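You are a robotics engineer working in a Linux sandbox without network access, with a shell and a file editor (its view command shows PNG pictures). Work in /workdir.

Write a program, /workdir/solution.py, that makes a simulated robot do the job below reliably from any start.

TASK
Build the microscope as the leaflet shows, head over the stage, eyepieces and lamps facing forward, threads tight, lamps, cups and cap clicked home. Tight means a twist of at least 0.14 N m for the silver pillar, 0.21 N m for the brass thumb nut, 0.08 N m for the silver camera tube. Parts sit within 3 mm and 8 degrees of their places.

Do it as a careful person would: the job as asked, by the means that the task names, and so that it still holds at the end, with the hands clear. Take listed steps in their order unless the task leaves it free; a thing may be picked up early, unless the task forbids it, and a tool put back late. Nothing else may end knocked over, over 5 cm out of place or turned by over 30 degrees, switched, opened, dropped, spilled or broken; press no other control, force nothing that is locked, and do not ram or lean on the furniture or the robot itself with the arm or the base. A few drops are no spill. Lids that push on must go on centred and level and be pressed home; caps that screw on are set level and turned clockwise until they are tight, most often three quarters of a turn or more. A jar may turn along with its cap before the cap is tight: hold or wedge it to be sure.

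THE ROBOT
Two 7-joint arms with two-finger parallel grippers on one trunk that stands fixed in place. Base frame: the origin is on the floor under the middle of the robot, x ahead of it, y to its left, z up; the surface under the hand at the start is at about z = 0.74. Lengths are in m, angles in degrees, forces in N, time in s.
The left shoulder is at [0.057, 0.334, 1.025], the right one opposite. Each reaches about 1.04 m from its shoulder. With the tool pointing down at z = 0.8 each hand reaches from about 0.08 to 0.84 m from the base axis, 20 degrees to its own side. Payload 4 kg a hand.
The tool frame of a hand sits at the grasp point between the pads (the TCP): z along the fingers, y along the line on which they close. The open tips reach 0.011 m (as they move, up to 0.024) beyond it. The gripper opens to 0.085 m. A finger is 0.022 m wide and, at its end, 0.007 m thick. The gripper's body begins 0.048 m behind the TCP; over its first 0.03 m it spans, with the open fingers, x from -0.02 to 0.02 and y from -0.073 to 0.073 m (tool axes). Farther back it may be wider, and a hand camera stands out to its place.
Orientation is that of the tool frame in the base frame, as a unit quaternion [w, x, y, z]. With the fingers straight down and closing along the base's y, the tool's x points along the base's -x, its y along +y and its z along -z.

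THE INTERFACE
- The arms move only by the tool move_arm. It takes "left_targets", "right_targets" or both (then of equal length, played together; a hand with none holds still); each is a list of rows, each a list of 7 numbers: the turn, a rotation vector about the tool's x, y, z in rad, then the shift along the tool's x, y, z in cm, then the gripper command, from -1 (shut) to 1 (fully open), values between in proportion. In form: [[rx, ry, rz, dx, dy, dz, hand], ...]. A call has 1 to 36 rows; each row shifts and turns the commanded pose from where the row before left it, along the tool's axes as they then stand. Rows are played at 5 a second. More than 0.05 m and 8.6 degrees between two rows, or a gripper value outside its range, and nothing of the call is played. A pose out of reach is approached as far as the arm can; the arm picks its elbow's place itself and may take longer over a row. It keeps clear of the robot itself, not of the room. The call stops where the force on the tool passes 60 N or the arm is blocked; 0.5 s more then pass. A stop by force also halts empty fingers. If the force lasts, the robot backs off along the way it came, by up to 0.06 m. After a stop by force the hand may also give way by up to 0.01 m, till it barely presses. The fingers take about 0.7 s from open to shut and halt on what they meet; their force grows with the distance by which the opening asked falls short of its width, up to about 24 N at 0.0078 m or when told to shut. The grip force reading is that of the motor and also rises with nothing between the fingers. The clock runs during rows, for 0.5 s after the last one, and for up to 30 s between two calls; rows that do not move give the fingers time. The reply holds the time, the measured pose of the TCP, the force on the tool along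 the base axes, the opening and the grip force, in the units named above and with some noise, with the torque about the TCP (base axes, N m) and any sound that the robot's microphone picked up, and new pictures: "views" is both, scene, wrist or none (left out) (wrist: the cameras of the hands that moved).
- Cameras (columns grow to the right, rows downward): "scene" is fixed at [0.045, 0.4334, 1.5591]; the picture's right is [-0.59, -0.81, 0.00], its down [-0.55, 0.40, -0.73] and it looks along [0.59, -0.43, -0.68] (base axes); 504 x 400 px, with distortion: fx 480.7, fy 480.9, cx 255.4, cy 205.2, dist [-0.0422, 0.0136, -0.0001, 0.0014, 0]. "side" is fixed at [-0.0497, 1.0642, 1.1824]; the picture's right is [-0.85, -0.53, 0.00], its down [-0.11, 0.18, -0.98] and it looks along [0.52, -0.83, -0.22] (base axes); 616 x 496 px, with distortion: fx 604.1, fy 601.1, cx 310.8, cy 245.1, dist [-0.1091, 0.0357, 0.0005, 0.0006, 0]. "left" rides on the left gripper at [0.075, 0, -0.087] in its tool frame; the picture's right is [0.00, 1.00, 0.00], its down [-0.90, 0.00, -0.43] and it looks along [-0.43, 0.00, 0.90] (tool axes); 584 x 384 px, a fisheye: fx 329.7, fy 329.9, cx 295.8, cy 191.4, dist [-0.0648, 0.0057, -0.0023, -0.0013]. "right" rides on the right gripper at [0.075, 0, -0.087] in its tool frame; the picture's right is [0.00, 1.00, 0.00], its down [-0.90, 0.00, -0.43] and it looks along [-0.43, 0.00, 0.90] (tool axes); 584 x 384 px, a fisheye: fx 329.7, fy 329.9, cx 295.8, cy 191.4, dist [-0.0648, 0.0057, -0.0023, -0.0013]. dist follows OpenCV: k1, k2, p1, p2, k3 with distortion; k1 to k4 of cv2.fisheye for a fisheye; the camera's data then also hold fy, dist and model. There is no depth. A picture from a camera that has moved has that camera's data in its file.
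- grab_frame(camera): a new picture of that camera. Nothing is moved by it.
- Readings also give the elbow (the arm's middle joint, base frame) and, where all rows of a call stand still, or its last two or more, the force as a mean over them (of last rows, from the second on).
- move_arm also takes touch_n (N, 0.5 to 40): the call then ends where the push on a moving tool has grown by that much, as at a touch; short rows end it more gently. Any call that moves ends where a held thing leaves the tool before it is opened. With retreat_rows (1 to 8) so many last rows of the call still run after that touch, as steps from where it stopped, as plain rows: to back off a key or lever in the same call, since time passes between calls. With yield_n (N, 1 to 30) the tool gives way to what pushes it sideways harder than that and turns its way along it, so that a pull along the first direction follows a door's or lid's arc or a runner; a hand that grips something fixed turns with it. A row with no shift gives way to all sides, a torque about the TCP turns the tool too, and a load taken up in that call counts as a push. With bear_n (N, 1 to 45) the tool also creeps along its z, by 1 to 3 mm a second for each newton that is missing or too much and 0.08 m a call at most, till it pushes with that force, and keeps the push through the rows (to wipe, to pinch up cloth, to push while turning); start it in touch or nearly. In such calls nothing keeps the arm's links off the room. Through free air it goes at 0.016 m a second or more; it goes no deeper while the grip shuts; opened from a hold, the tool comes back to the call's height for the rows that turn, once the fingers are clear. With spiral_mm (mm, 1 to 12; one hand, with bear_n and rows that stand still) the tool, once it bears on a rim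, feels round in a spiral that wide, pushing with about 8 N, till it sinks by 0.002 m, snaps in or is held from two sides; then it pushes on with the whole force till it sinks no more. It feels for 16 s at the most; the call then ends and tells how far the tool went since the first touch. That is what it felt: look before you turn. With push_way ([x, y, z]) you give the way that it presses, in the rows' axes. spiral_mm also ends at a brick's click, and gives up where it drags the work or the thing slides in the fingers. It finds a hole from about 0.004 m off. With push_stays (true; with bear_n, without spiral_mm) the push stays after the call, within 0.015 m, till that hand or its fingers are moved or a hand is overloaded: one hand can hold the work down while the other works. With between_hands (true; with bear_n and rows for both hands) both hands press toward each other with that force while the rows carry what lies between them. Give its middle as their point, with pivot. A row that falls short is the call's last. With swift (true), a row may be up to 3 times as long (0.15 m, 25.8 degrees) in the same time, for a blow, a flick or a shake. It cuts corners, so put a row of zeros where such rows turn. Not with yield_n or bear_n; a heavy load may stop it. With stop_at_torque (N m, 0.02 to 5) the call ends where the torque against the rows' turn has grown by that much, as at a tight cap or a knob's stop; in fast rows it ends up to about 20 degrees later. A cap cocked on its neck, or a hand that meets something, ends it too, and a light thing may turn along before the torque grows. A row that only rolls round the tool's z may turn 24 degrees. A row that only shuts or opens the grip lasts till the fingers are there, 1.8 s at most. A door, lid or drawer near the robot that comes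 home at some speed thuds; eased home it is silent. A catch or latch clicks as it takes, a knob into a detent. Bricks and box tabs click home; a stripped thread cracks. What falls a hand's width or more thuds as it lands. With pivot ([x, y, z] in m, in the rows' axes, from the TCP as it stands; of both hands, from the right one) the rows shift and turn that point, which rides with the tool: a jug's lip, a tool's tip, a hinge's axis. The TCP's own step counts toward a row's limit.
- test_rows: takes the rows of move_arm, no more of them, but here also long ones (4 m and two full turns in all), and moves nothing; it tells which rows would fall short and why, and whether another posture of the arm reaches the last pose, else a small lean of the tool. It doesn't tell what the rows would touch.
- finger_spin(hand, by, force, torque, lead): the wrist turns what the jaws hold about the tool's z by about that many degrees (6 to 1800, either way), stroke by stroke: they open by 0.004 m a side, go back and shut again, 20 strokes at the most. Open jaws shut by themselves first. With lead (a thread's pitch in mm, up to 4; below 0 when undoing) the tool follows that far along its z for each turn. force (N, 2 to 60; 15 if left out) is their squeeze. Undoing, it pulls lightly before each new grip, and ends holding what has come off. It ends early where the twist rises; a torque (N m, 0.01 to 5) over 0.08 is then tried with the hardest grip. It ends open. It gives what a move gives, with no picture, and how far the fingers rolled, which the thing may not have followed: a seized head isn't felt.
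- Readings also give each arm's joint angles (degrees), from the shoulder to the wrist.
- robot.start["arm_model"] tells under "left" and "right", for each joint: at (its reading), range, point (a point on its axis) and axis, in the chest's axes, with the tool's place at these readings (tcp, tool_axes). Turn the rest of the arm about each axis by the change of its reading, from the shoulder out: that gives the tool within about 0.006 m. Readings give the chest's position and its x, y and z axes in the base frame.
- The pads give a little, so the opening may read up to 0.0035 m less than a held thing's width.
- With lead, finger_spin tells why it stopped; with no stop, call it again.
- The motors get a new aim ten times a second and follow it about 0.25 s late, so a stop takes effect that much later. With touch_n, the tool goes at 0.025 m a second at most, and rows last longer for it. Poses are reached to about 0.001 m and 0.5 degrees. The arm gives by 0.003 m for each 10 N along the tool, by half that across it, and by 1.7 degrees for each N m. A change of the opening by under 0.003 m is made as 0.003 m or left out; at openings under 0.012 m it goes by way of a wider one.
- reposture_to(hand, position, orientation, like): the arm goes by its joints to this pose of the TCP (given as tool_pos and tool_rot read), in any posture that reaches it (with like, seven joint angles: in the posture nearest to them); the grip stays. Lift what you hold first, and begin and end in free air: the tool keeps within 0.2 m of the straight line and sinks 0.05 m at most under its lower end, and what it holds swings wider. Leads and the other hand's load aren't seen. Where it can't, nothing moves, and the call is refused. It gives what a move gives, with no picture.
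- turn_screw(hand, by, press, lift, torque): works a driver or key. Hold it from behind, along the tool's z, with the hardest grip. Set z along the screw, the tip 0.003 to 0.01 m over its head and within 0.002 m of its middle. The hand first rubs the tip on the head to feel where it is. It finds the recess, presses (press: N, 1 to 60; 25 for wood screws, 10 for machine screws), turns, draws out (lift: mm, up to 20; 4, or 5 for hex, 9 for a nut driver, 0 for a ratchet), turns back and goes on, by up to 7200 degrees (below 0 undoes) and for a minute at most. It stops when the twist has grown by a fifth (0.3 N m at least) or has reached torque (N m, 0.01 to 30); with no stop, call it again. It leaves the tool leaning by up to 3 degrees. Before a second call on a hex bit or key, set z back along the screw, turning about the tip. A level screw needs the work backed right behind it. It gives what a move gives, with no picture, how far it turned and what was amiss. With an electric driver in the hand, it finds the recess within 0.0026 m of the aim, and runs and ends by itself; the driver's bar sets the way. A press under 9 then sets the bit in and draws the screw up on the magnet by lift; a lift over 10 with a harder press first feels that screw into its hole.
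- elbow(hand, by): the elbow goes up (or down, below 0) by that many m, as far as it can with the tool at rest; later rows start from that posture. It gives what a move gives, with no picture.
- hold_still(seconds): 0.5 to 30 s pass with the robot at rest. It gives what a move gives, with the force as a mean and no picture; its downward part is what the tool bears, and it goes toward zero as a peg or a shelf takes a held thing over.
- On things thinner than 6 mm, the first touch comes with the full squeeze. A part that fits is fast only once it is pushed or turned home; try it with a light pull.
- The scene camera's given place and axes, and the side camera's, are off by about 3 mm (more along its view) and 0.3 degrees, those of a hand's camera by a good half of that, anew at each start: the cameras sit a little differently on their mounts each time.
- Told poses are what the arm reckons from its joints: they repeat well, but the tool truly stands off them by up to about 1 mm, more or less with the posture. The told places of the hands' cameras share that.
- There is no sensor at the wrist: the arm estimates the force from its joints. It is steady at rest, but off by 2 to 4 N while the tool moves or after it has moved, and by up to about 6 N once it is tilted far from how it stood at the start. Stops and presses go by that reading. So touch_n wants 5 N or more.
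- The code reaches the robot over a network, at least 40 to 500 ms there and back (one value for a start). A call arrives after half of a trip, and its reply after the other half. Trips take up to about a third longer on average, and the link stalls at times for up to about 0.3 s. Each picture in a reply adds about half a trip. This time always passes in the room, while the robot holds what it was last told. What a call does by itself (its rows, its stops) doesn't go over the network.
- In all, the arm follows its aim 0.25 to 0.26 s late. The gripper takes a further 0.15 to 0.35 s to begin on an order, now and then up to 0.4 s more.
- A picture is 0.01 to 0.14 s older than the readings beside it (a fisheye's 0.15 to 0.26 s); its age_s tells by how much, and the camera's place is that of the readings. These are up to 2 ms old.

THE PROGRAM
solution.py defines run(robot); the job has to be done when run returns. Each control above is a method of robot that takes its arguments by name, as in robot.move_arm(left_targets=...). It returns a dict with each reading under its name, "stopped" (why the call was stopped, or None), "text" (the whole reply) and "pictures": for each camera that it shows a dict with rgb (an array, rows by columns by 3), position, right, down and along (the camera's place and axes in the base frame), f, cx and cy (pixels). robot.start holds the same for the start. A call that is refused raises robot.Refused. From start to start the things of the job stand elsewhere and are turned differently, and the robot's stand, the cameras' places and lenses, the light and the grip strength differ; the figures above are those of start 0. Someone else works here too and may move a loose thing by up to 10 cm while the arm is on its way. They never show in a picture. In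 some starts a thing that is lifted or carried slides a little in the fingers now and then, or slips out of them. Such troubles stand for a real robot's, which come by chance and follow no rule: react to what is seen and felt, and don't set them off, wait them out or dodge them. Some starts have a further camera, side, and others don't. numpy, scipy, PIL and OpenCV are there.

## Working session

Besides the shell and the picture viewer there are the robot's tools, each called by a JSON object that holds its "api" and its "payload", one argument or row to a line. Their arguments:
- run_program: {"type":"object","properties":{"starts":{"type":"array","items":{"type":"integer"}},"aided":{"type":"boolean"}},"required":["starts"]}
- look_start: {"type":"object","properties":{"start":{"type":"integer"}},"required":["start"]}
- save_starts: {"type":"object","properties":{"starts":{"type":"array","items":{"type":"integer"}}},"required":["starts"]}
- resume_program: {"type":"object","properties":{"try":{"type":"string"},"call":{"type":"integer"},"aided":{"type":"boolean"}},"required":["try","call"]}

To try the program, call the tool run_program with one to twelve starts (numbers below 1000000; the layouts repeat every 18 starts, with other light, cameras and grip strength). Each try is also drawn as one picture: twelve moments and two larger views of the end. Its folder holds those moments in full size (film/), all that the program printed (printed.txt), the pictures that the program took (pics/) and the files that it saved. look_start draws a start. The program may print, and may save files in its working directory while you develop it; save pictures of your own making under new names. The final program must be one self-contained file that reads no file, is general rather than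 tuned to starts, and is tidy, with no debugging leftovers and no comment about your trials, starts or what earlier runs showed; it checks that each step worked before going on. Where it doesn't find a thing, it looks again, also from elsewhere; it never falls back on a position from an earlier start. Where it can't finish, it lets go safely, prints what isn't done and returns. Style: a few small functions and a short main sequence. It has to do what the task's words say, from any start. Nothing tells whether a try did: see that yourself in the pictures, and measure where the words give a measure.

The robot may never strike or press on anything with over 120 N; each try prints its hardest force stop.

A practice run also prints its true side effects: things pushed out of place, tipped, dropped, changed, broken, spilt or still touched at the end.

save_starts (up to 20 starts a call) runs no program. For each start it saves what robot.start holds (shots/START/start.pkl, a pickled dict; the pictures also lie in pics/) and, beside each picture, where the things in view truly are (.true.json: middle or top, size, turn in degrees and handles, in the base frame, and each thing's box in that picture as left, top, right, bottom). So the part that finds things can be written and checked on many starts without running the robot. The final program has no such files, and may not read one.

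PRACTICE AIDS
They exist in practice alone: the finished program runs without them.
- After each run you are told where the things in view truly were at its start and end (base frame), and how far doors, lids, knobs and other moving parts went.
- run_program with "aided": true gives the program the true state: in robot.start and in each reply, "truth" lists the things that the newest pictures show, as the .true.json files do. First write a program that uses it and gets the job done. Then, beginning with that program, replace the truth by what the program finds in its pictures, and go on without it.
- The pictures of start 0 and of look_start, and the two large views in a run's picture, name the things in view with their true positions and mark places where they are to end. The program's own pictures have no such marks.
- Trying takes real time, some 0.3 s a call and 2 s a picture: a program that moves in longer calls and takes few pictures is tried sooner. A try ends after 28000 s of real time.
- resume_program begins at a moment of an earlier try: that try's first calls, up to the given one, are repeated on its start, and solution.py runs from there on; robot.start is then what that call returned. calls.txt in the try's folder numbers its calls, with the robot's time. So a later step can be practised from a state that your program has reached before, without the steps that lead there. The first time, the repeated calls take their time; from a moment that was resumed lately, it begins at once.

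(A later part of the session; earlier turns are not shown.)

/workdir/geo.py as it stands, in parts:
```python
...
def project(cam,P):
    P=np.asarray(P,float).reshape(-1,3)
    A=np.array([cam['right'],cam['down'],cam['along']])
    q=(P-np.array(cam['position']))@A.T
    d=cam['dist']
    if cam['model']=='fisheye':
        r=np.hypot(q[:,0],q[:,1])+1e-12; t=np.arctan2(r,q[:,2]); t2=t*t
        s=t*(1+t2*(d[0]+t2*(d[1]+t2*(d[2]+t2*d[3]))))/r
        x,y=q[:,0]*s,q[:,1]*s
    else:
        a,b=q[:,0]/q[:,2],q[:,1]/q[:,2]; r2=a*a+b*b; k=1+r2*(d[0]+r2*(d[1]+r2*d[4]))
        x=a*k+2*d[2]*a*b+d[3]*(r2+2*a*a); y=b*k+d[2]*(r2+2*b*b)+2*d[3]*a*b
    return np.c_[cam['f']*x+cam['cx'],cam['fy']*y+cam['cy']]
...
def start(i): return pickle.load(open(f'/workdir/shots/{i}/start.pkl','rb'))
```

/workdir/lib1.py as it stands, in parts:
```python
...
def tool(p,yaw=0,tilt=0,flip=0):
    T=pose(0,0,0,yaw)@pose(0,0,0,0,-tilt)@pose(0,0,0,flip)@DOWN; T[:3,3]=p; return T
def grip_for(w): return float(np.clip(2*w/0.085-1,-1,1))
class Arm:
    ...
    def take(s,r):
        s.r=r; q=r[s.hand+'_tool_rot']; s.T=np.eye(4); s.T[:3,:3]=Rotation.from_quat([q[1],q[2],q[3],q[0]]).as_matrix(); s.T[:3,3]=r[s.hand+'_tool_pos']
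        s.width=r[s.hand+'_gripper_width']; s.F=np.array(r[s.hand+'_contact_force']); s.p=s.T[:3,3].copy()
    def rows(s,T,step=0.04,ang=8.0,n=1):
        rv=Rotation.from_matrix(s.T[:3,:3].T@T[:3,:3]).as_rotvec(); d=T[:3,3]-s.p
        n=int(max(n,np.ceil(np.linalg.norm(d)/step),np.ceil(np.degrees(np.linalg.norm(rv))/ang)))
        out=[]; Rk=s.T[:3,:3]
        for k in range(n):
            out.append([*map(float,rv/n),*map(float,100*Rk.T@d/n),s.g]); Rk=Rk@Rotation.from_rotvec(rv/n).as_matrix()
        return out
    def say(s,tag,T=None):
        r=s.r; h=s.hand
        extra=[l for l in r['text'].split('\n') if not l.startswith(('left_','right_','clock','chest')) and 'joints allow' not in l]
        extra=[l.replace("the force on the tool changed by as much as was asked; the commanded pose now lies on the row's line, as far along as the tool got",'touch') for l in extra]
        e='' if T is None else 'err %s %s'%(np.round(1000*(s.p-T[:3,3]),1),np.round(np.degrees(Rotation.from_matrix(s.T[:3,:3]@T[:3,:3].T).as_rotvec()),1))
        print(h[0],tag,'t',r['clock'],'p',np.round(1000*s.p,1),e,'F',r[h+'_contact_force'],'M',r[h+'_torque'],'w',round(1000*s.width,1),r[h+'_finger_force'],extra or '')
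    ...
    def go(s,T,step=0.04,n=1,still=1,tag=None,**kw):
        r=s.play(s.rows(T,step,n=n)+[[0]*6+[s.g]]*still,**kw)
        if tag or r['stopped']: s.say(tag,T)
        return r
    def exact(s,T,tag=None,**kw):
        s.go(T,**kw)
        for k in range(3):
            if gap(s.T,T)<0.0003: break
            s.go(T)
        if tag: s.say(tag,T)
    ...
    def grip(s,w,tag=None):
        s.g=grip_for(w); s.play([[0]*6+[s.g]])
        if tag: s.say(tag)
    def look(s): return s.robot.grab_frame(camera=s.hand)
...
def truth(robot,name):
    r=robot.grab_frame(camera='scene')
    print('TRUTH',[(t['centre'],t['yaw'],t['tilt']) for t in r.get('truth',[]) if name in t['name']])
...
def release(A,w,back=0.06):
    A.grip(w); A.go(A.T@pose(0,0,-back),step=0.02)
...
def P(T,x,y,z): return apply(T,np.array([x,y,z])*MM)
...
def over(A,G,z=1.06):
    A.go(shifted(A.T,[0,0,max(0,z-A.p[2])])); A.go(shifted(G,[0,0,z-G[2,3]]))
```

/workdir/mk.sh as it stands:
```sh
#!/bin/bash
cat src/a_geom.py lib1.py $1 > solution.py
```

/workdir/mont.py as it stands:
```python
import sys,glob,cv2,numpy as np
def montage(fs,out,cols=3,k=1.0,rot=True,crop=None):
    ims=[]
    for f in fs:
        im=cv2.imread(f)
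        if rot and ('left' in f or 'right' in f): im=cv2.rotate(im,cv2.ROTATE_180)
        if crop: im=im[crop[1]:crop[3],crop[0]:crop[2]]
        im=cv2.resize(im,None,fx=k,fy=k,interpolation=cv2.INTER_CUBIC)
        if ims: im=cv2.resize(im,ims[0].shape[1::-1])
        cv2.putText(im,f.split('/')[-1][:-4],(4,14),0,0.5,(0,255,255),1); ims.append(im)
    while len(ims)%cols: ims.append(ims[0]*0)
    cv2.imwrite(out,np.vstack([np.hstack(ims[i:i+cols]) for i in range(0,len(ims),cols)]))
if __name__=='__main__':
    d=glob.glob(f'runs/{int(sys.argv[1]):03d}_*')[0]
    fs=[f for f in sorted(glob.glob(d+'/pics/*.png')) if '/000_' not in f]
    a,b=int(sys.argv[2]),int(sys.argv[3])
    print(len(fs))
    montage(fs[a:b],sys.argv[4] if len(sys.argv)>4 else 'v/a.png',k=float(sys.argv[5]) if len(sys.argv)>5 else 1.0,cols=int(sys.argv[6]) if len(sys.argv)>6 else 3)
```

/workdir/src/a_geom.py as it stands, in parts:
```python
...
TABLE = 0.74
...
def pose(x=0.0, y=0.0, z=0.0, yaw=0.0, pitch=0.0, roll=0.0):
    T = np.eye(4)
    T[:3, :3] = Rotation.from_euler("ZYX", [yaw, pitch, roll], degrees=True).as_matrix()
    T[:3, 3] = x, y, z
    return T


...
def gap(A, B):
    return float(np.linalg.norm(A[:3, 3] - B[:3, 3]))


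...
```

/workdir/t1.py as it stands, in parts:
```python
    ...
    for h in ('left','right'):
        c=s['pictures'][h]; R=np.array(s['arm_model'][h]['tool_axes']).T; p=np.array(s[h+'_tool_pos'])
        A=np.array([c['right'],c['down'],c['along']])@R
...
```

{"api": "resume_program", "payload": {
  "try": "007_start9",
  "call": 170,
  "aided": true
}}

```text
start 9: the program ran to its end; ended at 571 s after 114 calls; force stops 0; side effects: sc pillar is still touched; picture: runs/008_start9/film.png
truly, at the start (base frame, m): microscope base middle [0.475, -0.039, 0.761], turned -95.0 degrees; black stage plate middle [0.658, -0.205, 0.759], turned -90.0 degrees; stage clip middle [0.733, -0.19, 0.768], turned -90.0 degrees; stage clip middle [0.733, -0.24, 0.768], turned -90.0 degrees; blue spacer sleeve middle [0.756, -0.005, 0.787], turned -141.0 degrees; red thrust ring middle [0.658, -0.28, 0.758], turned -90.0 degrees; focus arm middle [0.543, 0.183, 0.765], turned 34.0 degrees; steel washer middle [0.658, -0.35, 0.757], turned -90.0 degrees; microscope head middle [0.558, 0.391, 0.818], turned 26.0 degrees; green eyepiece camera middle [0.56, -0.322, 0.766], turned 58.0 degrees; eyepiece middle [0.543, -0.179, 0.765], turned -91.0 degrees; eyepiece middle [0.929, -0.3, 0.765], turned 45.0 degrees; spot lamp middle [0.743, -0.3, 0.805], turned -90.0 degrees; spot lamp middle [0.743, -0.36, 0.805], turned -90.0 degrees; silver pillar middle [0.697, 0.185, 0.837], turned -94.0 degrees; brass thumb nut middle [0.461, -0.418, 0.747], turned 111.0 degrees
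truly, at the end (base frame, m): microscope base middle [0.475, -0.036, 0.761], turned -93.0 degrees; black stage plate middle [0.435, -0.034, 0.765], turned -93.0 degrees; stage clip middle [0.465, -0.016, 0.766], turned -93.0 degrees; stage clip middle [0.462, -0.055, 0.766], turned -94.0 degrees; blue spacer sleeve middle [0.551, -0.04, 0.817], turned -176.0 degrees; focus arm middle [0.487, -0.037, 0.893], turned -94.0 degrees; steel washer middle [0.55, -0.04, 0.921], turned -90.0 degrees; microscope head middle [0.558, 0.391, 0.818], turned 26.0 degrees; green eyepiece camera middle [0.56, -0.322, 0.766], turned 58.0 degrees; eyepiece middle [0.543, -0.179, 0.765], turned -91.0 degrees; eyepiece middle [0.929, -0.3, 0.765], turned 45.0 degrees; spot lamp middle [0.47, 0.02, 0.773], turned -130.0 degrees; spot lamp middle [0.461, -0.102, 0.804], turned -93.0 degrees; silver pillar middle [0.55, -0.041, 0.859], turned -88.0 degrees; brass thumb nut middle [0.461, -0.418, 0.747], turned 111.0 degrees; black end cap middle [0.633, -0.08, 0.748], turned 86.0 degrees
 86 N', 'stops so far: 5', 'stopped in row 3 (right hand): the arm was blocked (upper arm on something outside); the commanded pose is now the measured one']
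r None t 528.2 p [ 474.5 -402.   826.1] err [13.2 15.7 59.7] [-3.9 -2.4  1.7] F [0.1, 1.1, -1.1] M [-0.14, 0.06, -0.05] w 49.9 0.0 ['the right upper arm leant on something, up to 97 N', 'hardest press of base, trunk or arm so far: 94 N', 'stops so far: 6', 'stopped in row 3 (right hand): the arm was blocked (upper arm on something outside); the commanded pose is now the measured one']
r None t 530.2 p [ 472.1 -413.1  794.5] err [10.8  4.6 28.1] [-3.1 -1.9  1.6] F [-1.6, 2.8, -0.4] M [-0.4, -0.14, -0.24] w 49.9 0.0 ['the right upper arm leant on something, up to 87 N', 'hardest press of base, trunk or arm so far: 94 N', 'stops so far: 7', 'stopped in row 3 (right hand): the arm was blocked (upper arm on something outside); the commanded pose is now the measured one']
r grip t 531.8 p [ 472.1 -413.1  794.7]  F [-1.6, 2.9, -0.5] M [-0.42, -0.14, -0.23] w 0.0 17.1 ['hardest press of base, trunk or arm so far: 94 N', 'stops so far: 7']
r lifted t 535.1 p [ 471.5 -412.4  874.7] err [-0.2  0.4 -0.1] [0. 0. 0.] F [-0.2, 0.8, -0.9] M [-0.11, -0.05, -0.21] w 0.0 17.0 ['hardest press of base, trunk or arm so far: 94 N', 'stops so far: 7']
r hover t 546.0 p [550.4 -40.7 977.8] err [ 0.2 -0.5  0.4] [-0.1 -0.1 -0. ] F [0.7, 2.2, -2.1] M [-0.24, 0.14, -0.13] w 0.0 17.2 ['hardest press of base, trunk or arm so far: 94 N', 'stops so far: 7']
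r in t 547.7 p [550.5 -40.9 972.1] err [ 0.3 -0.7 26.7] [-0.1 -0.1 -0. ] F [-0.6, 0.9, 0.5] M [-0.18, 0.02, -0.11] w 0.0 16.7 ['hardest press of base, trunk or arm so far: 94 N', 'stops so far: 7', 'stopped in row 6 (right hand): touch']
   left 23.7
r spiral t 564.9 p [555.3 -42.1 971.8] err [ 5.1 -1.9 23.4] [0.6 0.1 0.2] F [-3.5, 4.9, 7.4] M [-0.19, 0.2, -0.12] w 0.0 17.8 ['the right tool went since the first touch: [0.0048, -0.0016, 0.0]', 'hardest press of base, trunk or arm so far: 94 N', 'stops so far: 7']
   left 23.4
TRUTH [([0.461, -0.418, 0.747], 111.0, 0)]
TRUTH [([0.461, -0.418, 0.747], 111.0, 0)]
r spin t 570.0 p [555.2 -42.1 972.2]  F [-0.1, 1.5, -1.4] M [-0.19, 0.04, -0.24] w 0.0 22.9 ['hardest press of base, trunk or arm so far: 94 N', 'stops so far: 7', 'fingers rolled: 0.0', 'strokes: 0', 'stopped: the jaws are shut, and hold nothing']
TRUTH [([0.461, -0.418, 0.747], 111.0, 0)]
TRUTH [([0.487, -0.037, 0.893], -94.0, 1)]
TRUTH [([0.475, -0.036, 0.761], -93.0, 0)]
```

```bash
cd /workdir; head -32 runs/008_start9/printed.txt | cut -c1-290; python mont.py 8 0 40 v/a.png 0.6 5
```

```text
ring
r grip t 411.7 p [ 658.5 -279.5  777.5]  F [-2.3, 1.3, -1.1] M [-0.2, -0.24, -0.16] w 40.0 27.7 
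r lifted t 414.7 p [ 658.2 -279.2  857.1] err [-0.5 -0.6  0.2] [0.  0.1 0. ] F [-1.1, -0.1, -0.6] M [-0.03, -0.24, -0.21] w 40.0 28.4 
r down t 429.1 p [550.3 -40.5 899.9] err [ 0.1 -0.3 14.4] [ 0.   0.  -0.2] F [-0.7, -0.3, -0.4] M [-0.13, -0.24, -0.06] w 40.0 27.8 ['stopped in row 25 (right hand): touch']
TRUTH [([0.55, -0.04, 0.881], -90.0, 1)]
r open t 430.7 p [550.1 -40.3 900. ]  F [-0.4, 0.4, -0.5] M [-0.06, -0.06, -0.06] w 49.9 0.1 
TRUTH [([0.55, -0.041, 0.867], -91.0, 0)]
arm
left [2.7, 33.7, -21.5, 86.9, 13.6, 61.9, 28.4] [0.2921, 0.3248, 1.3762]
l grip t 449.2 p [536.1 193.5 766.3]  F [0.5, -1.6, 0.0] M [0.46, 0.17, 0.17] w 70.1 27.7 
l lifted t 452.4 p [536.3 193.7 845.8] err [ 0.2  0.5 -0. ] [0. 0. 0.] F [-0.4, 0.1, -3.2] M [0.05, 0.02, 0.08] w 70.1 27.5 
l over t 458.2 p [498.3 -37.1 998.5]  F [-1.0, -1.4, -2.9] M [0.22, 0.01, 0.19] w 70.1 27.4 
TRUTH [([0.487, -0.036, 0.997], -93.0, 0)]
l hover t 466.0 p [498.2 -37.2 947.4] err [-0.1  0.1  0.4] [-0.2  0.1  0.1] F [-0.3, -2.0, -3.3] M [0.44, -0.13, -0.07] w 70.1 27.9 
l in t 472.5 p [498.4 -37.6 895.1] err [ 0.1 -0.3  3.1] [ 0.1 -0.  -0.3] F [-0.2, -2.9, -1.8] M [0.15, -0.08, 0.11] w 70.1 28.0 ['stopped in row 28 (left hand): touch']
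   left 0.1
TRUTH [([0.487, -0.036, 0.894], -94.0, 0)]
TRUTH [([0.487, -0.036, 0.893], -94.0, 1)]
washer
r grip t 491.6 p [ 658.6 -349.5  779. ]  F [-1.0, 1.8, -0.5] M [-0.23, -0.16, -0.07] w 34.1 27.5 
r lifted t 494.6 p [ 659.4 -349.1  859.2] err [0.9 0.3 0.3] [0. 0. 0.] F [-0.9, 1.5, -1.3] M [-0.23, -0.04, -0.17] w 34.1 27.7 
r hover t 505.0 p [550.4 -40.1 973.5] err [ 0.2  0.1 -0.2] [-0.  -0.1  0.1] F [-1.1, 0.5, -0.2] M [-0.1, -0.24, -0.05] w 34.1 28.0 
r in t 509.2 p [550.7 -40.2 942.6] err [ 0.5 -0.   3.9] [ 0.1  0.1 -0.3] F [0.2, 0.7, 4.6] M [-0.18, -0.1, 0.02] w 34.1 28.2 
   left 0.9
TRUTH [([0.55, -0.04, 0.921], -90.0, 1)]
TRUTH [([0.55, -0.04, 0.921], -90.0, 1)]
nut
r None t 517.3 p [ 475.8 -351.3 1002.1] err [14.5 66.4  2.1] [ 0.1  0.2 -0.2] F [-1.4, 0.6, 0.1] M [-0.1, -0.19, -0.21] w 45.0 0.1 ['the right upper arm leant on something, up to 49 N', 'hardest press of base, trunk or arm so far: 31 N', 'stops so far: 1', 'stopped in row 10 (right hand): 
r None t 518.4 p [ 473.4 -361.   976.8] err [ 12.1  56.7 150.4] [-0.3  0.5 -0. ] F [-0.8, 1.8, -0.8] M [-0.2, -0.01, -0.12] w 49.9 0.1 ['the right upper arm leant on something, up to 24 N', 'hardest press of base, trunk or arm so far: 31 N', 'stops so far: 2', 'stopped in row 3 (right hand
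r None t 520.4 p [ 474.4 -363.1  953.1] err [ 13.1  54.6 176.7] [-1.8 -0.6  0.9] F [0.1, 1.2, -0.6] M [-0.16, 0.03, -0.12] w 49.9 0.2 ['the right upper arm leant on something, up to 78 N', 'hardest press of base, trunk or arm so far: 77 N', 'stops so far: 3', 'stopped in row 4 (right hand)
r None t 524.2 p [ 474.9 -373.1  908.5] err [ 13.6  44.6 142.1] [-3.  -1.8  1.9] F [-0.9, 0.8, 0.2] M [-0.02, -0.11, -0.04] w 49.9 0.1 ['the right upper arm leant on something, up to 84 N', 'hardest press of base, trunk or arm so far: 82 N', 'stops so far: 4', 'stopped in row 13 (right han
r None t 526.2 p [ 474.1 -386.8  866.8] err [ 12.8  30.9 100.4] [-3.8 -2.4  2.1] F [-0.9, 1.1, -1.1] M [-0.1, -0.15, -0.18] w 49.9 0.2 ['the right upper arm leant on something, up to 87 N', 'hardest press of base, trunk or arm so far: 86 N', 'stops so far: 5', 'stopped in row 3 (right hand
26
```

View /workdir/runs/008_start9/film.png

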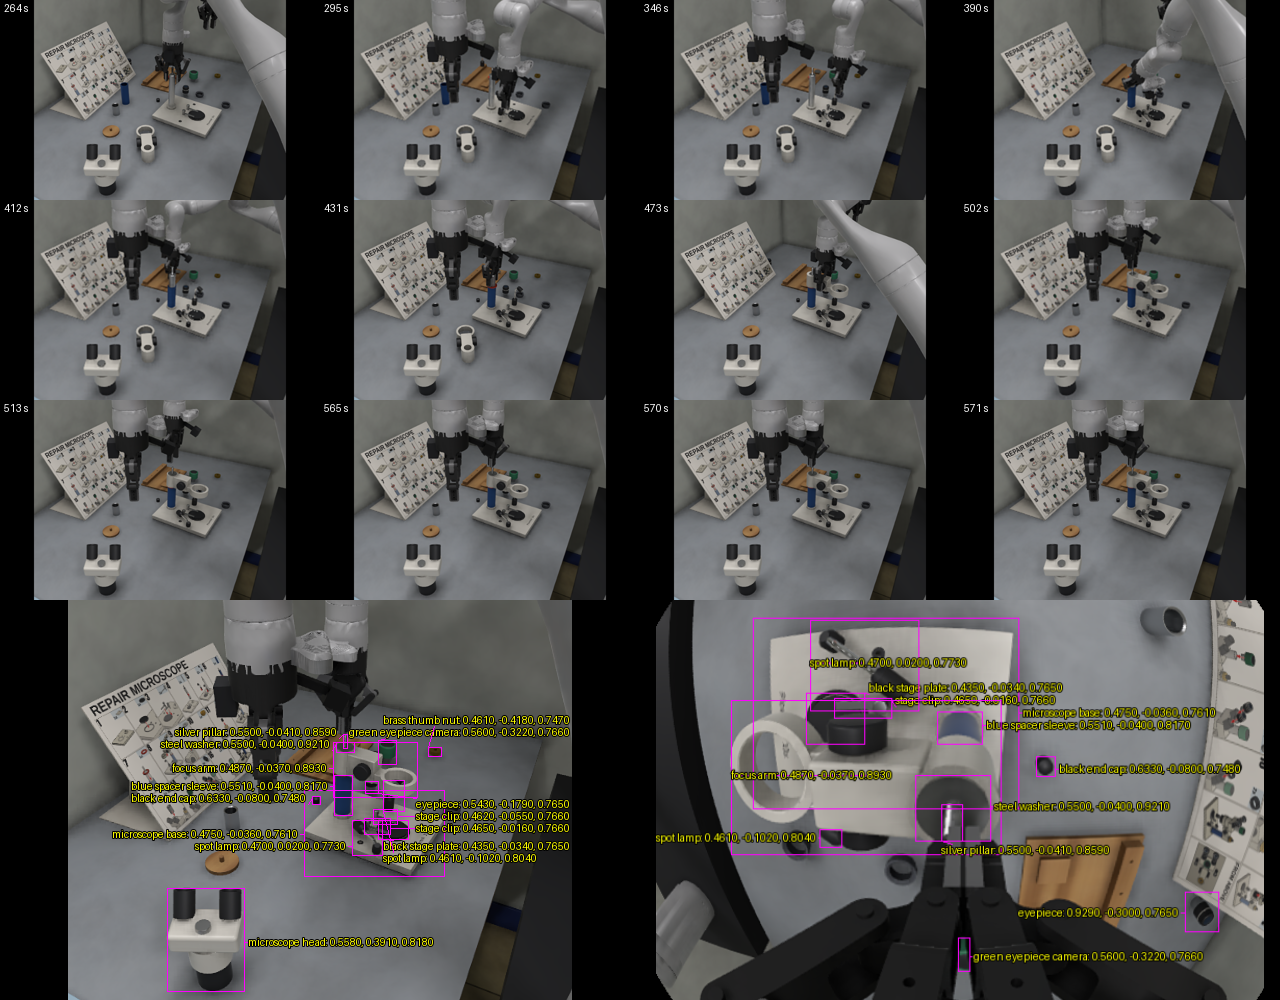

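```bash
cd /workdir; grep -A17 "^start 2$" v/truth.txt | cut -c1-80
cat > t6.py <<'EOF'
import geo,cv2,numpy as np
def ortho(cams,z=0.74,x0=0.1,x1=1.3,y0=-0.95,y1=0.95,px=0.005):
    xs=np.arange(x1,x0,-px); ys=np.arange(y1,y0,-px)
    X,Y=np.meshgrid(xs,ys,indexing='ij'); P=np.c_[X.ravel(),Y.ravel(),np.full(X.size,z)]
    c=cams; uv=geo.project(c,P).reshape(*X.shape,2).astype(np.float32)
    d=(P-c['position'])@np.array(c['along']); uv[(d<=0.15).reshape(X.shape)]=-5
    im=cv2.remap(np.ascontiguousarray(c['rgb'][:,:,::-1]),uv,None,cv2.INTER_LINEAR)
    im=(255*(im/255.)**0.7).astype(np.uint8)
    for y in (-0.8,-0.7,-0.6,-0.5,0): 
        j=int((y1-y)/px); im[::4,j]=(0,0,255)
    for x in (0.3,0.5,1.0): 
        i=int((x1-x)/px); im[i,::4]=(0,0,255)
    return im
if __name__=='__main__':
    ims=[]
    for i in range(18):
        im=ortho(geo.start(i)['pictures']['scene']); cv2.putText(im,str(i),(4,14),0,0.5,(0,255,255),1); ims.append(im)
    ims+= [ims[0]*0]*2
    cv2.imwrite('v/a.png',np.vstack([np.hstack(ims[i:i+4]) for i in range(0,20,4)]))
EOF
python t6.py
```

```text
start 2
    microscope base [0.606, 0.093, 0.761] [0.18, 0.23, 0.043] -89.0 0 [0.74, 0.7
    black stage plate [0.642, -0.125, 0.759] [0.058, 0.058, 0.006] -78.0 0 [0.75
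    stage clip [0.713, -0.094, 0.768] [0.013, 0.052, 0.035] -78.0 0 [0.751, 0.78
    stage clip [0.723, -0.143, 0.768] [0.013, 0.052, 0.035] -78.0 0 [0.751, 0.78
    blue spacer sleeve [0.791, 0.332, 0.787] [0.034, 0.034, 0.095] 92.0 0 [0.74,
    red thrust ring [0.658, -0.198, 0.758] [0.04, 0.04, 0.004] -78.0 0 [0.756, 0
    focus arm [0.597, 0.242, 0.765] [0.07, 0.171, 0.05] -86.0 0 [0.74, 0.79] {}
    steel washer [0.673, -0.266, 0.757] [0.034, 0.034, 0.003] -78.0 0 [0.756, 0.
    microscope head [0.627, 0.383, 0.818] [0.096, 0.078, 0.156] -80.0 0 [0.74, 0
    green eyepiece camera [0.455, -0.212, 0.766] [0.044, 0.044, 0.052] -12.0 0 [
    eyepiece [0.796, 0.072, 0.765] [0.029, 0.029, 0.05] 19.0 0 [0.74, 0.79] {}
    eyepiece [0.831, -0.234, 0.765] [0.029, 0.029, 0.05] 114.0 0 [0.74, 0.79] {}
    spot lamp [0.745, -0.2, 0.805] [0.022, 0.042, 0.102] -78.0 0 [0.754, 0.856] 
    spot lamp [0.758, -0.258, 0.805] [0.022, 0.042, 0.102] -78.0 0 [0.754, 0.856
    silver pillar [0.779, 0.21, 0.837] [0.025, 0.025, 0.178] -79.0 0 [0.748, 0.9
    brass thumb nut [0.525, -0.049, 0.747] [0.032, 0.032, 0.014] 158.0 0 [0.74, 
start 3
```

View /workdir/v/a.png

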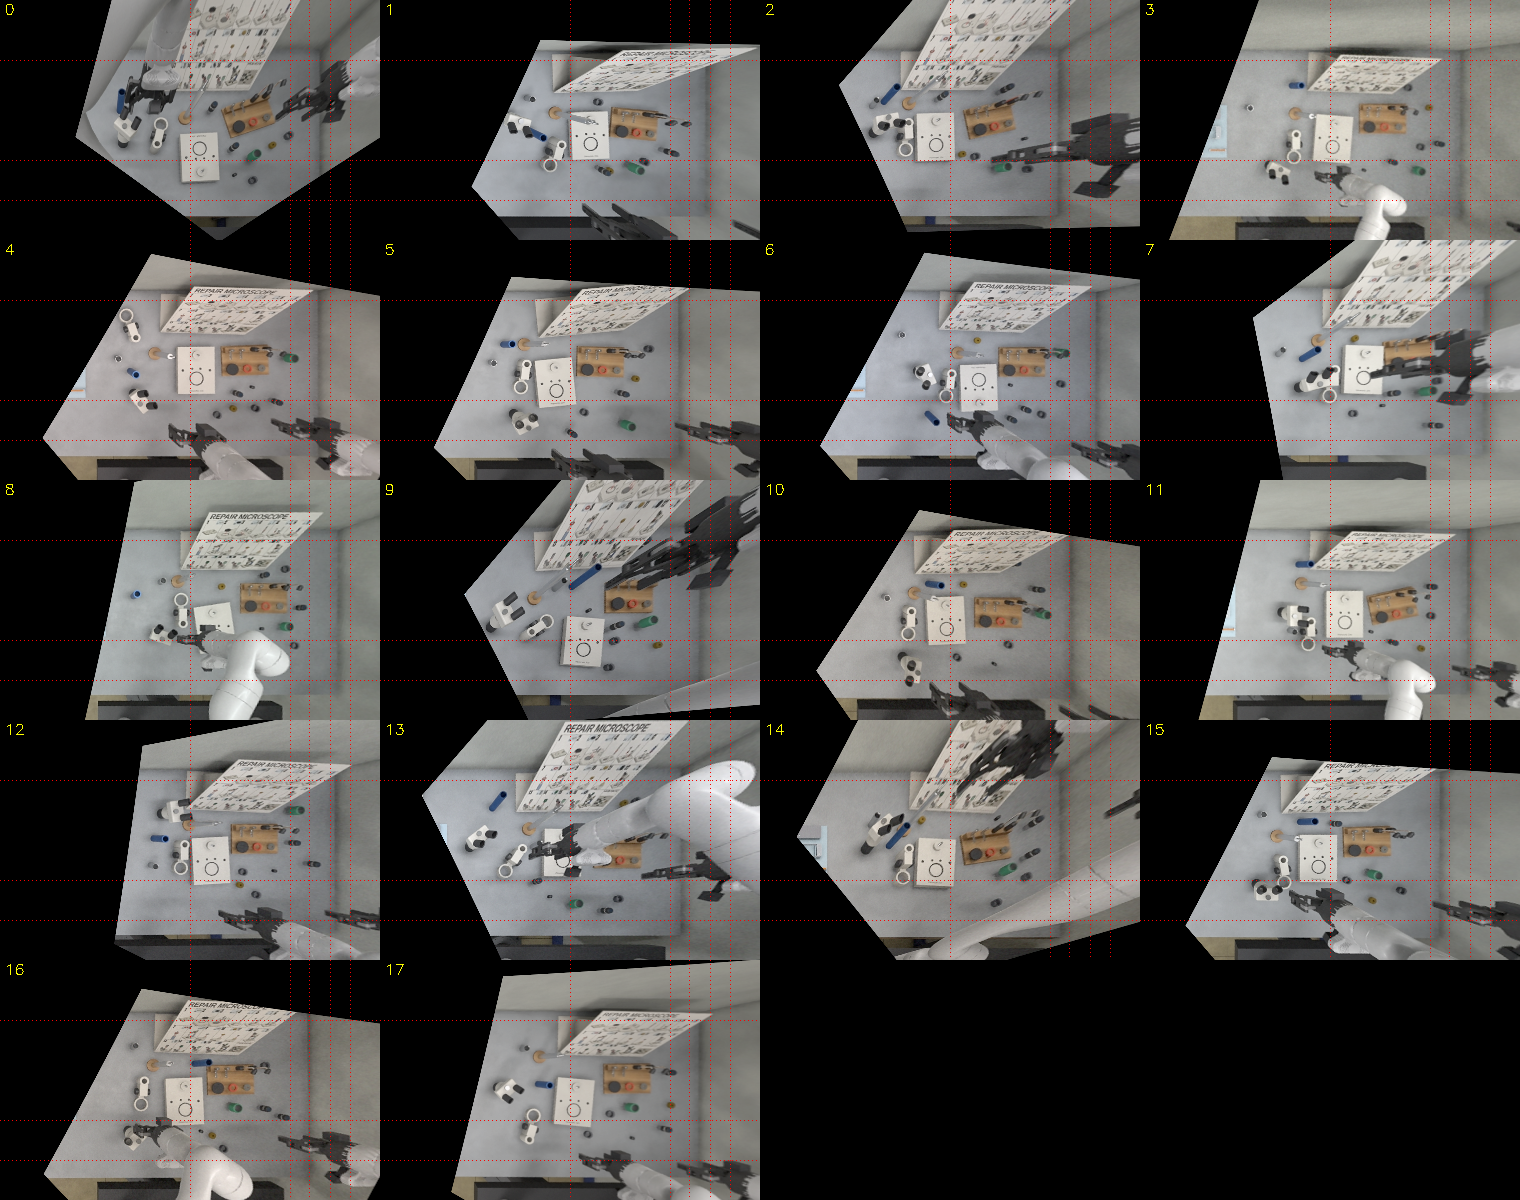

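```bash
cd /workdir; cat > t7.py <<'EOF'
from t6 import *
ims=[]
for i in range(18):
    im=ortho(geo.start(i)['pictures']['scene'],x0=0.2,x1=1.12,y0=-0.85,y1=-0.3,px=0.0025); cv2.putText(im,str(i),(4,14),0,0.5,(0,255,255),1); ims.append(im)
cv2.imwrite('v/a.png',np.vstack([np.hstack(ims[i:i+6]) for i in range(0,18,6)]))
EOF
python t7.py
cat > e5.py <<'EOF'
def run(robot):
    L,R=Arm(robot,'left'),Arm(robot,'right')
    def show(A,tag): print(A.hand[0],tag,A.r[A.hand+'_joint angles'],A.r[A.hand+'_elbow'],A.r['stopped'] or '', 'err',round(1000*gap(A.T,G)),A.r['clock'])
    def mv(A,p,yaw,tilt=0,flip=0):
        nonlocal G
        G=tool(p,yaw,tilt,flip); A.go(G); show(A,(p,yaw,tilt,flip))
    G=R.T; show(R,'start'); G=L.T; show(L,'start')
    mv(L,[0.5,0.35,1.02],60)
    mv(R,[0.55,-0.2,1.0],-60); mv(R,[0.55,-0.2,1.0],-120); mv(R,[0.55,-0.2,1.0],-180)
    print(robot.test_rows(right_targets=R.rows(tool([0.45,-0.42,0.95],-180))))
    print(robot.test_rows(right_targets=R.rows(tool([0.85,-0.42,0.95],-180),step=1)))
    mv(R,[0.45,-0.42,0.95],-180); mv(R,[0.36,-0.3,0.9],-180); mv(R,[0.36,-0.1,1.0],-180); mv(R,[0.55,0.0,1.05],-180);  mv(R,[0.55,-0.2,1.0],-180)
    for by in (0.1,-0.03,0.1):
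        r=robot.elbow(hand='right',by=by); R.take(r); show(R,'elbow %g'%by); R.say('e')
    mv(R,[0.55,-0.2,1.0],-180); mv(R,[0.45,-0.42,0.95],-180); mv(R,[0.55,-0.2,1.0],-180); mv(R,[0.55,-0.2,1.0],-250); mv(R,[0.55,-0.2,1.0],-300); mv(R,[0.55,-0.2,1.0],-180)
    mv(R,[0.75,-0.3,0.95],0,40,180); mv(R,[0.55,-0.2,1.0],-90)
    # the hands look at each other
    mv(L,[0.5,0.25,1.0],90)
    mv(R,[0.5,0.0,1.03],90,80,180); R.look()
    mv(L,[0.5,0.25,1.0],180); R.look()
    L.grip(0.03); R.look()
    mv(L,[0.5,0.25,1.0],270); R.look()
    mv(L,[0.5,0.25,1.0],180); L.grip(0.054); R.look()
    mv(R,[0.5,-0.25,1.05],-120)
    # slide the base
    B=pose(.606,.093,TABLE,181)
    T=tool(P(B,-75,0,46),180); over(L,T,0.95); show(L,'boss'); L.g=grip_for(0.06); L.exact(T,step=0.02); L.grip(0,'boss')
    L.by([-0.08,0,0],step=0.005,still=5,tag='slid'); release(L,0.06); truth(robot,'base')
EOF
./mk.sh e5.py
```

```text
(no output)
```

{"api": "run_program", "payload": {
  "starts": [2],
  "aided": true
}}

```text
start 2: the program ran to its end; ended at 88 s after 46 calls; force stops 0; side effects: none; picture: runs/009_start2/film.png
truly, at the start (base frame, m): microscope base middle [0.606, 0.093, 0.761], turned -89.0 degrees; black stage plate middle [0.642, -0.125, 0.759], turned -78.0 degrees; stage clip middle [0.713, -0.094, 0.768], turned -78.0 degrees; stage clip middle [0.723, -0.143, 0.768], turned -78.0 degrees; blue spacer sleeve middle [0.791, 0.332, 0.787], turned 92.0 degrees; red thrust ring middle [0.658, -0.198, 0.758], turned -78.0 degrees; focus arm middle [0.597, 0.242, 0.765], turned -86.0 degrees; steel washer middle [0.673, -0.266, 0.757], turned -78.0 degrees; microscope head middle [0.627, 0.383, 0.818], turned -80.0 degrees; green eyepiece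 camera middle [0.455, -0.212, 0.766], turned -12.0 degrees; eyepiece middle [0.796, 0.072, 0.765], turned 19.0 degrees; eyepiece middle [0.831, -0.234, 0.765], turned 114.0 degrees; spot lamp middle [0.745, -0.2, 0.805], turned -78.0 degrees; spot lamp middle [0.758, -0.258, 0.805], turned -78.0 degrees; silver pillar middle [0.779, 0.21, 0.837], turned -79.0 degrees; brass thumb nut middle [0.525, -0.049, 0.747], turned 158.0 degrees
truly, at the end (base frame, m): microscope base middle [0.535, 0.093, 0.761], turned -88.0 degrees; black stage plate middle [0.642, -0.125, 0.759], turned -78.0 degrees; stage clip middle [0.713, -0.094, 0.768], turned -78.0 degrees; stage clip middle [0.723, -0.143, 0.768], turned -78.0 degrees; blue spacer sleeve middle [0.791, 0.332, 0.787], turned 92.0 degrees; red thrust ring middle [0.658, -0.198, 0.758], turned -78.0 degrees; focus arm middle [0.597, 0.242, 0.765], turned -86.0 degrees; steel washer middle [0.673, -0.266, 0.757], turned -78.0 degrees; microscope head middle [0.627, 0.383, 0.818], turned -80.0 degrees; green eyepiece camera middle [0.455, -0.212, 0.766], turned -12.0 degrees; eyepiece middle [0.796, 0.072, 0.765], turned 19.0 degrees; eyepiece middle [0.831, -0.234, 0.765], turned 114.0 degrees; spot lamp middle [0.745, -0.2, 0.805], turned -78.0 degrees; spot lamp middle [0.758, -0.258, 0.805], turned -78.0 degrees; silver pillar middle [0.779, 0.21, 0.837], turned -79.0 degrees; brass thumb nut middle [0.525, -0.049, 0.747], turned 158.0 degrees
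]  err 1 27.1
r ([0.45, -0.42, 0.95], -180, 0, 0) [-21.5, 19.0, -10.8, 102.7, 4.2, 58.7, 9.0] [0.184, -0.3852, 1.4231]  err 1 29.4
r ([0.55, -0.2, 1.0], -180, 0, 0) [6.8, 30.0, -13.6, 75.9, 7.0, 75.0, -20.5] [0.2679, -0.3111, 1.39]  err 1 31.8
r ([0.55, -0.2, 1.0], -250, 0, 0) [16.7, 28.9, 3.2, 76.5, -1.5, 74.7, -83.5] [0.257, -0.277, 1.3931]  err 0 34.5
r ([0.55, -0.2, 1.0], -300, 0, 0) [23.8, 29.0, 15.0, 76.9, -7.5, 74.9, -128.8] [0.25, -0.252, 1.392]  err 0 36.8
r ([0.55, -0.2, 1.0], -180, 0, 0) [6.8, 29.8, -13.3, 76.0, 6.9, 74.9, -20.1] [0.2672, -0.3109, 1.3909]  err 1 40.9
r ([0.75, -0.3, 0.95], 0, 40, 180) [0.8, 34.6, -4.0, 91.5, 17.2, 14.9, -18.5] [0.299, -0.3319, 1.3711]  err 2 43.0
r ([0.55, -0.2, 1.0], -90, 0, 0) [-9.9, 35.8, -44.9, 75.3, 25.1, 78.6, 56.0] [0.2979, -0.379, 1.369]  err 1 46.5
l ([0.5, 0.25, 1.0], 90, 0, 0) [3.2, 21.6, -10.6, 88.8, 4.7, 69.8, 75.3] [0.214, 0.3269, 1.416]  err 1 48.2
r None t 50.6 p [ 517.5  -78.8 1022.3] err [ 17.5 -78.8  -7.7] [-37.9  -1.4   1.4] F [-1.1, 5.1, 2.1] M [-0.82, -0.1, -0.33] w 85.3 0.0 ['the right upper arm leant on something, up to 100 N', 'hardest press of base, trunk or arm so far: 97 N', 'stops so far: 1', 'stopped in row 8 (right hand): the arm was blocked (upper arm on something outside); the commanded pose is now the measured one']
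r ([0.5, 0.0, 1.03], 90, 80, 180) [-32.1, 42.9, -66.3, 90.9, -0.6, 51.3, 71.4] [0.2939, -0.488, 1.337] stopped in row 8 (right hand): the arm was blocked (upper arm on something outside); the commanded pose is now the measured one err 81 50.6
l ([0.5, 0.25, 1.0], 180, 0, 0) [15.1, 21.1, 7.1, 89.0, -2.7, 70.2, -7.4] [0.2082, 0.2961, 1.4169]  err 1 54.2
l ([0.5, 0.25, 1.0], 270, 0, 0) [27.7, 21.8, 25.3, 89.7, -9.7, 70.5, -91.2] [0.2029, 0.2622, 1.4152]  err 0 59.8
l ([0.5, 0.25, 1.0], 180, 0, 0) [14.4, 21.1, 5.9, 89.0, -2.1, 70.0, -8.1] [0.2089, 0.2981, 1.417]  err 0 63.5
r ([0.5, -0.25, 1.05], -120, 0, 0) [-17.6, 24.8, -43.0, 81.0, 16.9, 80.7, 34.5] [0.2221, -0.3891, 1.4091]  err 0 67.7
l boss [22.5, 56.2, 6.8, 33.6, -5.5, 90.4, -18.7] [0.386, 0.2011, 1.2582]  err 401 71.3
l boss t 79.3 p [681.   95.3 786.2]  F [0.9, 1.3, 1.1] M [0.56, 0.11, 0.34] w 42.0 26.4 ['hardest press of base, trunk or arm so far: 97 N', 'stops so far: 1']
l slid t 84.2 p [606.6  95.  786.6] err [ 5.6 -0.3  0.4] [-0.  -0.8  0.2] F [11.2, 1.8, -0.7] M [-0.42, -0.14, 0.1] w 42.0 26.3 ['hardest press of base, trunk or arm so far: 97 N', 'stops so far: 1']
TRUTH [([0.535, 0.093, 0.761], -88.0, 0)]
```

View /workdir/v/a.png

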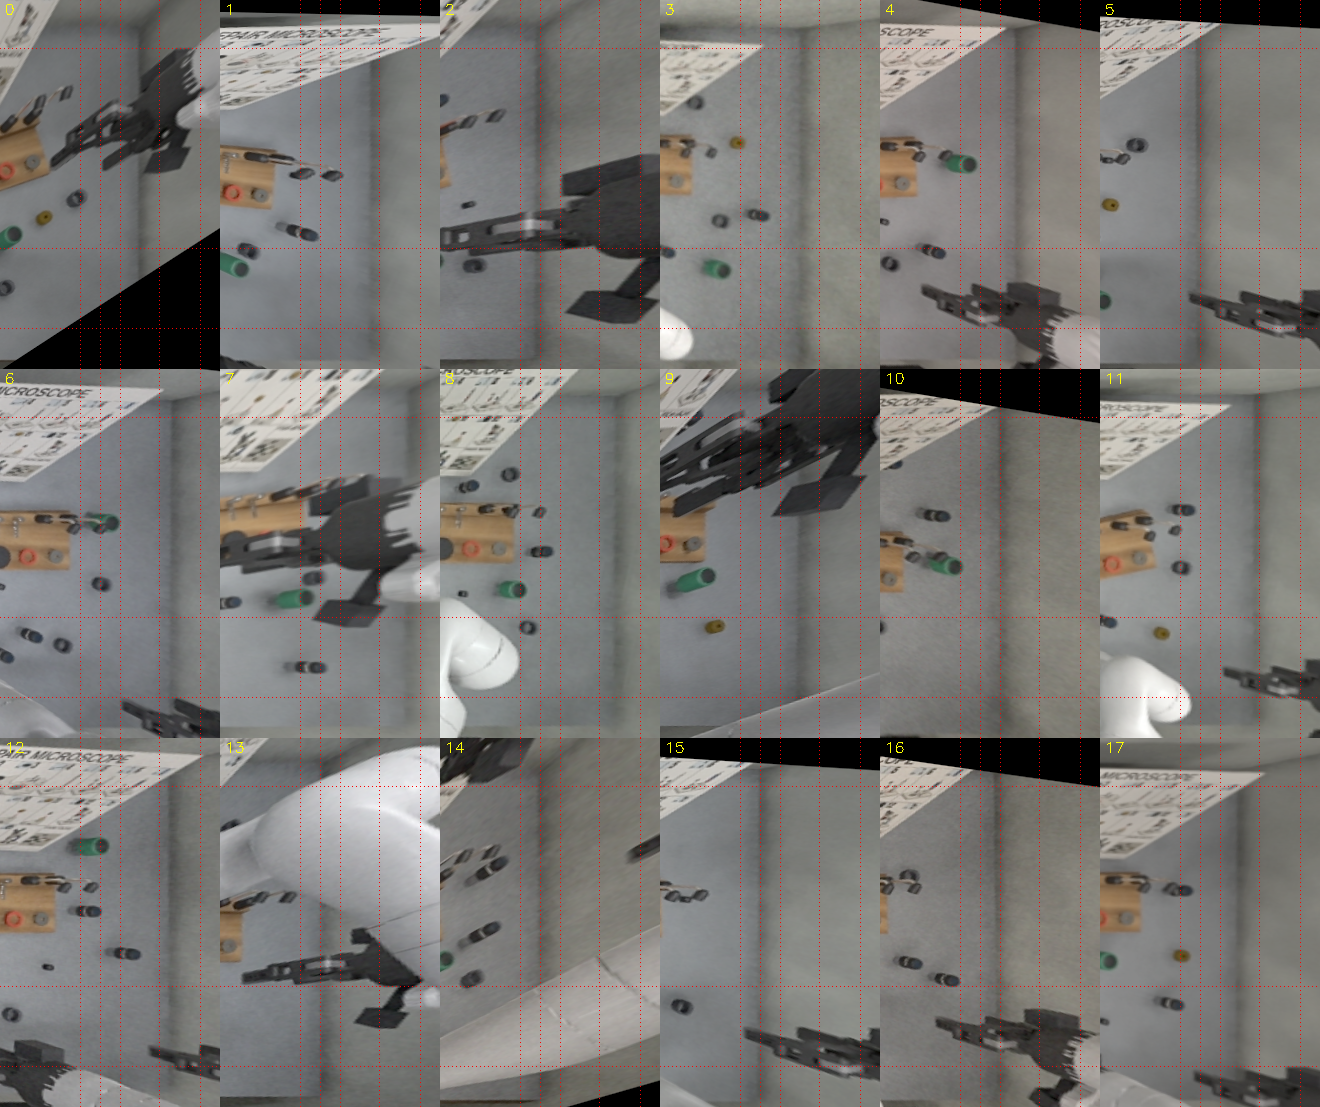

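```bash
cd /workdir; head -24 runs/009_start2/printed.txt | cut -c1-420; python mont.py 9 0 6 v/a.png 0.9 3
```

```text
r start [-13.9, 32.7, -50.5, 85.2, 25.7, 74.1, 141.0] [0.275, -0.3912, 1.3811]  err 0 0.0
l start [-2.5, 13.5, -31.0, 89.1, 7.0, 79.3, 150.8] [0.1548, 0.3401, 1.4352]  err 0 0.0
l ([0.5, 0.35, 1.02], 60, 0, 0) [-12.8, 20.4, -14.1, 87.1, 4.9, 73.3, 118.0] [0.2, 0.368, 1.4201]  err 1 2.6
r ([0.55, -0.2, 1.0], -60, 0, 0) [-4.6, 33.2, -33.9, 75.2, 18.1, 77.1, 91.1] [0.2861, -0.355, 1.3789]  err 0 5.1
r ([0.55, -0.2, 1.0], -120, 0, 0) [3.3, 30.6, -19.3, 75.7, 10.0, 75.3, 37.2] [0.272, -0.323, 1.3879]  err 1 7.6
r ([0.55, -0.2, 1.0], -180, 0, 0) [11.6, 29.0, -5.2, 76.5, 2.7, 74.5, -17.0] [0.2611, -0.2941, 1.3929]  err 1 10.1
{'stopped': None, 'text': 'every row is in reach', 'every row is in reach': '', 'truth': [{'name': 'microscope base', 'centre': [0.606, 0.093, 0.761], 'size': [0.18, 0.23, 0.043], 'yaw': -89.0, 'tilt': 0, 'foot_top_z': [0.74, 0.783]}, {'name': 'black stage plate', 'centre': [0.642, -0.125, 0.759], 'size': [0.058, 0.058, 0.006], 'yaw': -78.0, 'tilt': 0, 'foot_top_z': [0.756, 0.762]}, {'name': 'stage clip', 'centre': [
{'stopped': None, 'text': 'right hand would fall short: row 1 (row 1: joint 4 at its end (1 is at the shoulder); short by 0.121 m and 0.0 degrees; no clear posture reaches the last pose from here; it does with the tool turned by [0.0, -30.0, 0.0] degrees about the base axes)', 'right hand would fall short': 'row 1 (row 1: joint 4 at its end (1 is at the shoulder); short by 0.121 m and 0.0 degrees; no clear posture re
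r ([0.45, -0.42, 0.95], -180, 0, 0) [-13.9, 18.3, -1.0, 103.4, 0.4, 58.2, 12.8] [0.1872, -0.3668, 1.4242]  err 0 12.8
r ([0.36, -0.3, 0.9], -180, 0, 0) [0.5, 11.7, -5.8, 124.6, 1.7, 43.8, -7.4] [0.1441, -0.335, 1.437]  err 1 14.5
r ([0.36, -0.1, 1.0], -180, 0, 0) [24.7, 13.2, -15.4, 100.9, 3.7, 66.4, -41.2] [0.1479, -0.2959, 1.4351]  err 0 16.6
r ([0.55, 0.0, 1.05], -180, 0, 0) [29.4, 41.9, -11.7, 45.2, 7.7, 93.4, -37.7] [0.307, -0.1972, 1.3391]  err 1 18.7
r ([0.55, -0.2, 1.0], -180, 0, 0) [6.7, 29.6, -13.1, 76.0, 6.5, 75.0, -19.8] [0.2661, -0.3111, 1.391]  err 2 20.8
r elbow 0.1 [6.8, 29.7, -13.1, 76.0, 6.6, 75.1, -19.9] [0.267, -0.311, 1.3909]  err 1 21.8
r e t 21.8 p [ 549.9 -200.9 1001.1]  F [0.8, 0.9, 1.0] M [-0.03, 0.06, -0.15] w 85.3 0.2 ['right hand out of reach, approached as far as the arm can: row 1']
r elbow -0.03 [-10.8, 36.4, -46.8, 75.2, 26.1, 79.2, -35.0] [0.3, -0.3839, 1.366]  err 1 23.9
r e t 23.9 p [ 550.1 -200.8 1000.4]  F [-0.4, -0.8, 0.1] M [0.13, -0.13, 0.08] w 85.3 0.0 
r elbow 0.1 [5.7, 29.9, -15.0, 75.9, 7.6, 75.1, -20.7] [0.2681, -0.3148, 1.3899]  err 1 25.9
r e t 25.9 p [ 550.  -200.8 1000.5]  F [0.6, -0.6, 0.4] M [0.17, 0.1, -0.18] w 85.3 0.0 ['right hand out of reach, approached as far as the arm can: row 1']
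r ([0.55, -0.2, 1.0], -180, 0, 0) [5.7, 29.9, -15.0, 76.0, 7.6, 75.1, -20.8] [0.2681, -0.3148, 1.3899]  err 1 27.1
r ([0.45, -0.42, 0.95], -180, 0, 0) [-21.5, 19.0, -10.8, 102.7, 4.2, 58.7, 9.0] [0.184, -0.3852, 1.4231]  err 1 29.4
r ([0.55, -0.2, 1.0], -180, 0, 0) [6.8, 30.0, -13.6, 75.9, 7.0, 75.0, -20.5] [0.2679, -0.3111, 1.39]  err 1 31.8
r ([0.55, -0.2, 1.0], -250, 0, 0) [16.7, 28.9, 3.2, 76.5, -1.5, 74.7, -83.5] [0.257, -0.277, 1.3931]  err 0 34.5
r ([0.55, -0.2, 1.0], -300, 0, 0) [23.8, 29.0, 15.0, 76.9, -7.5, 74.9, -128.8] [0.25, -0.252, 1.392]  err 0 36.8
6
```

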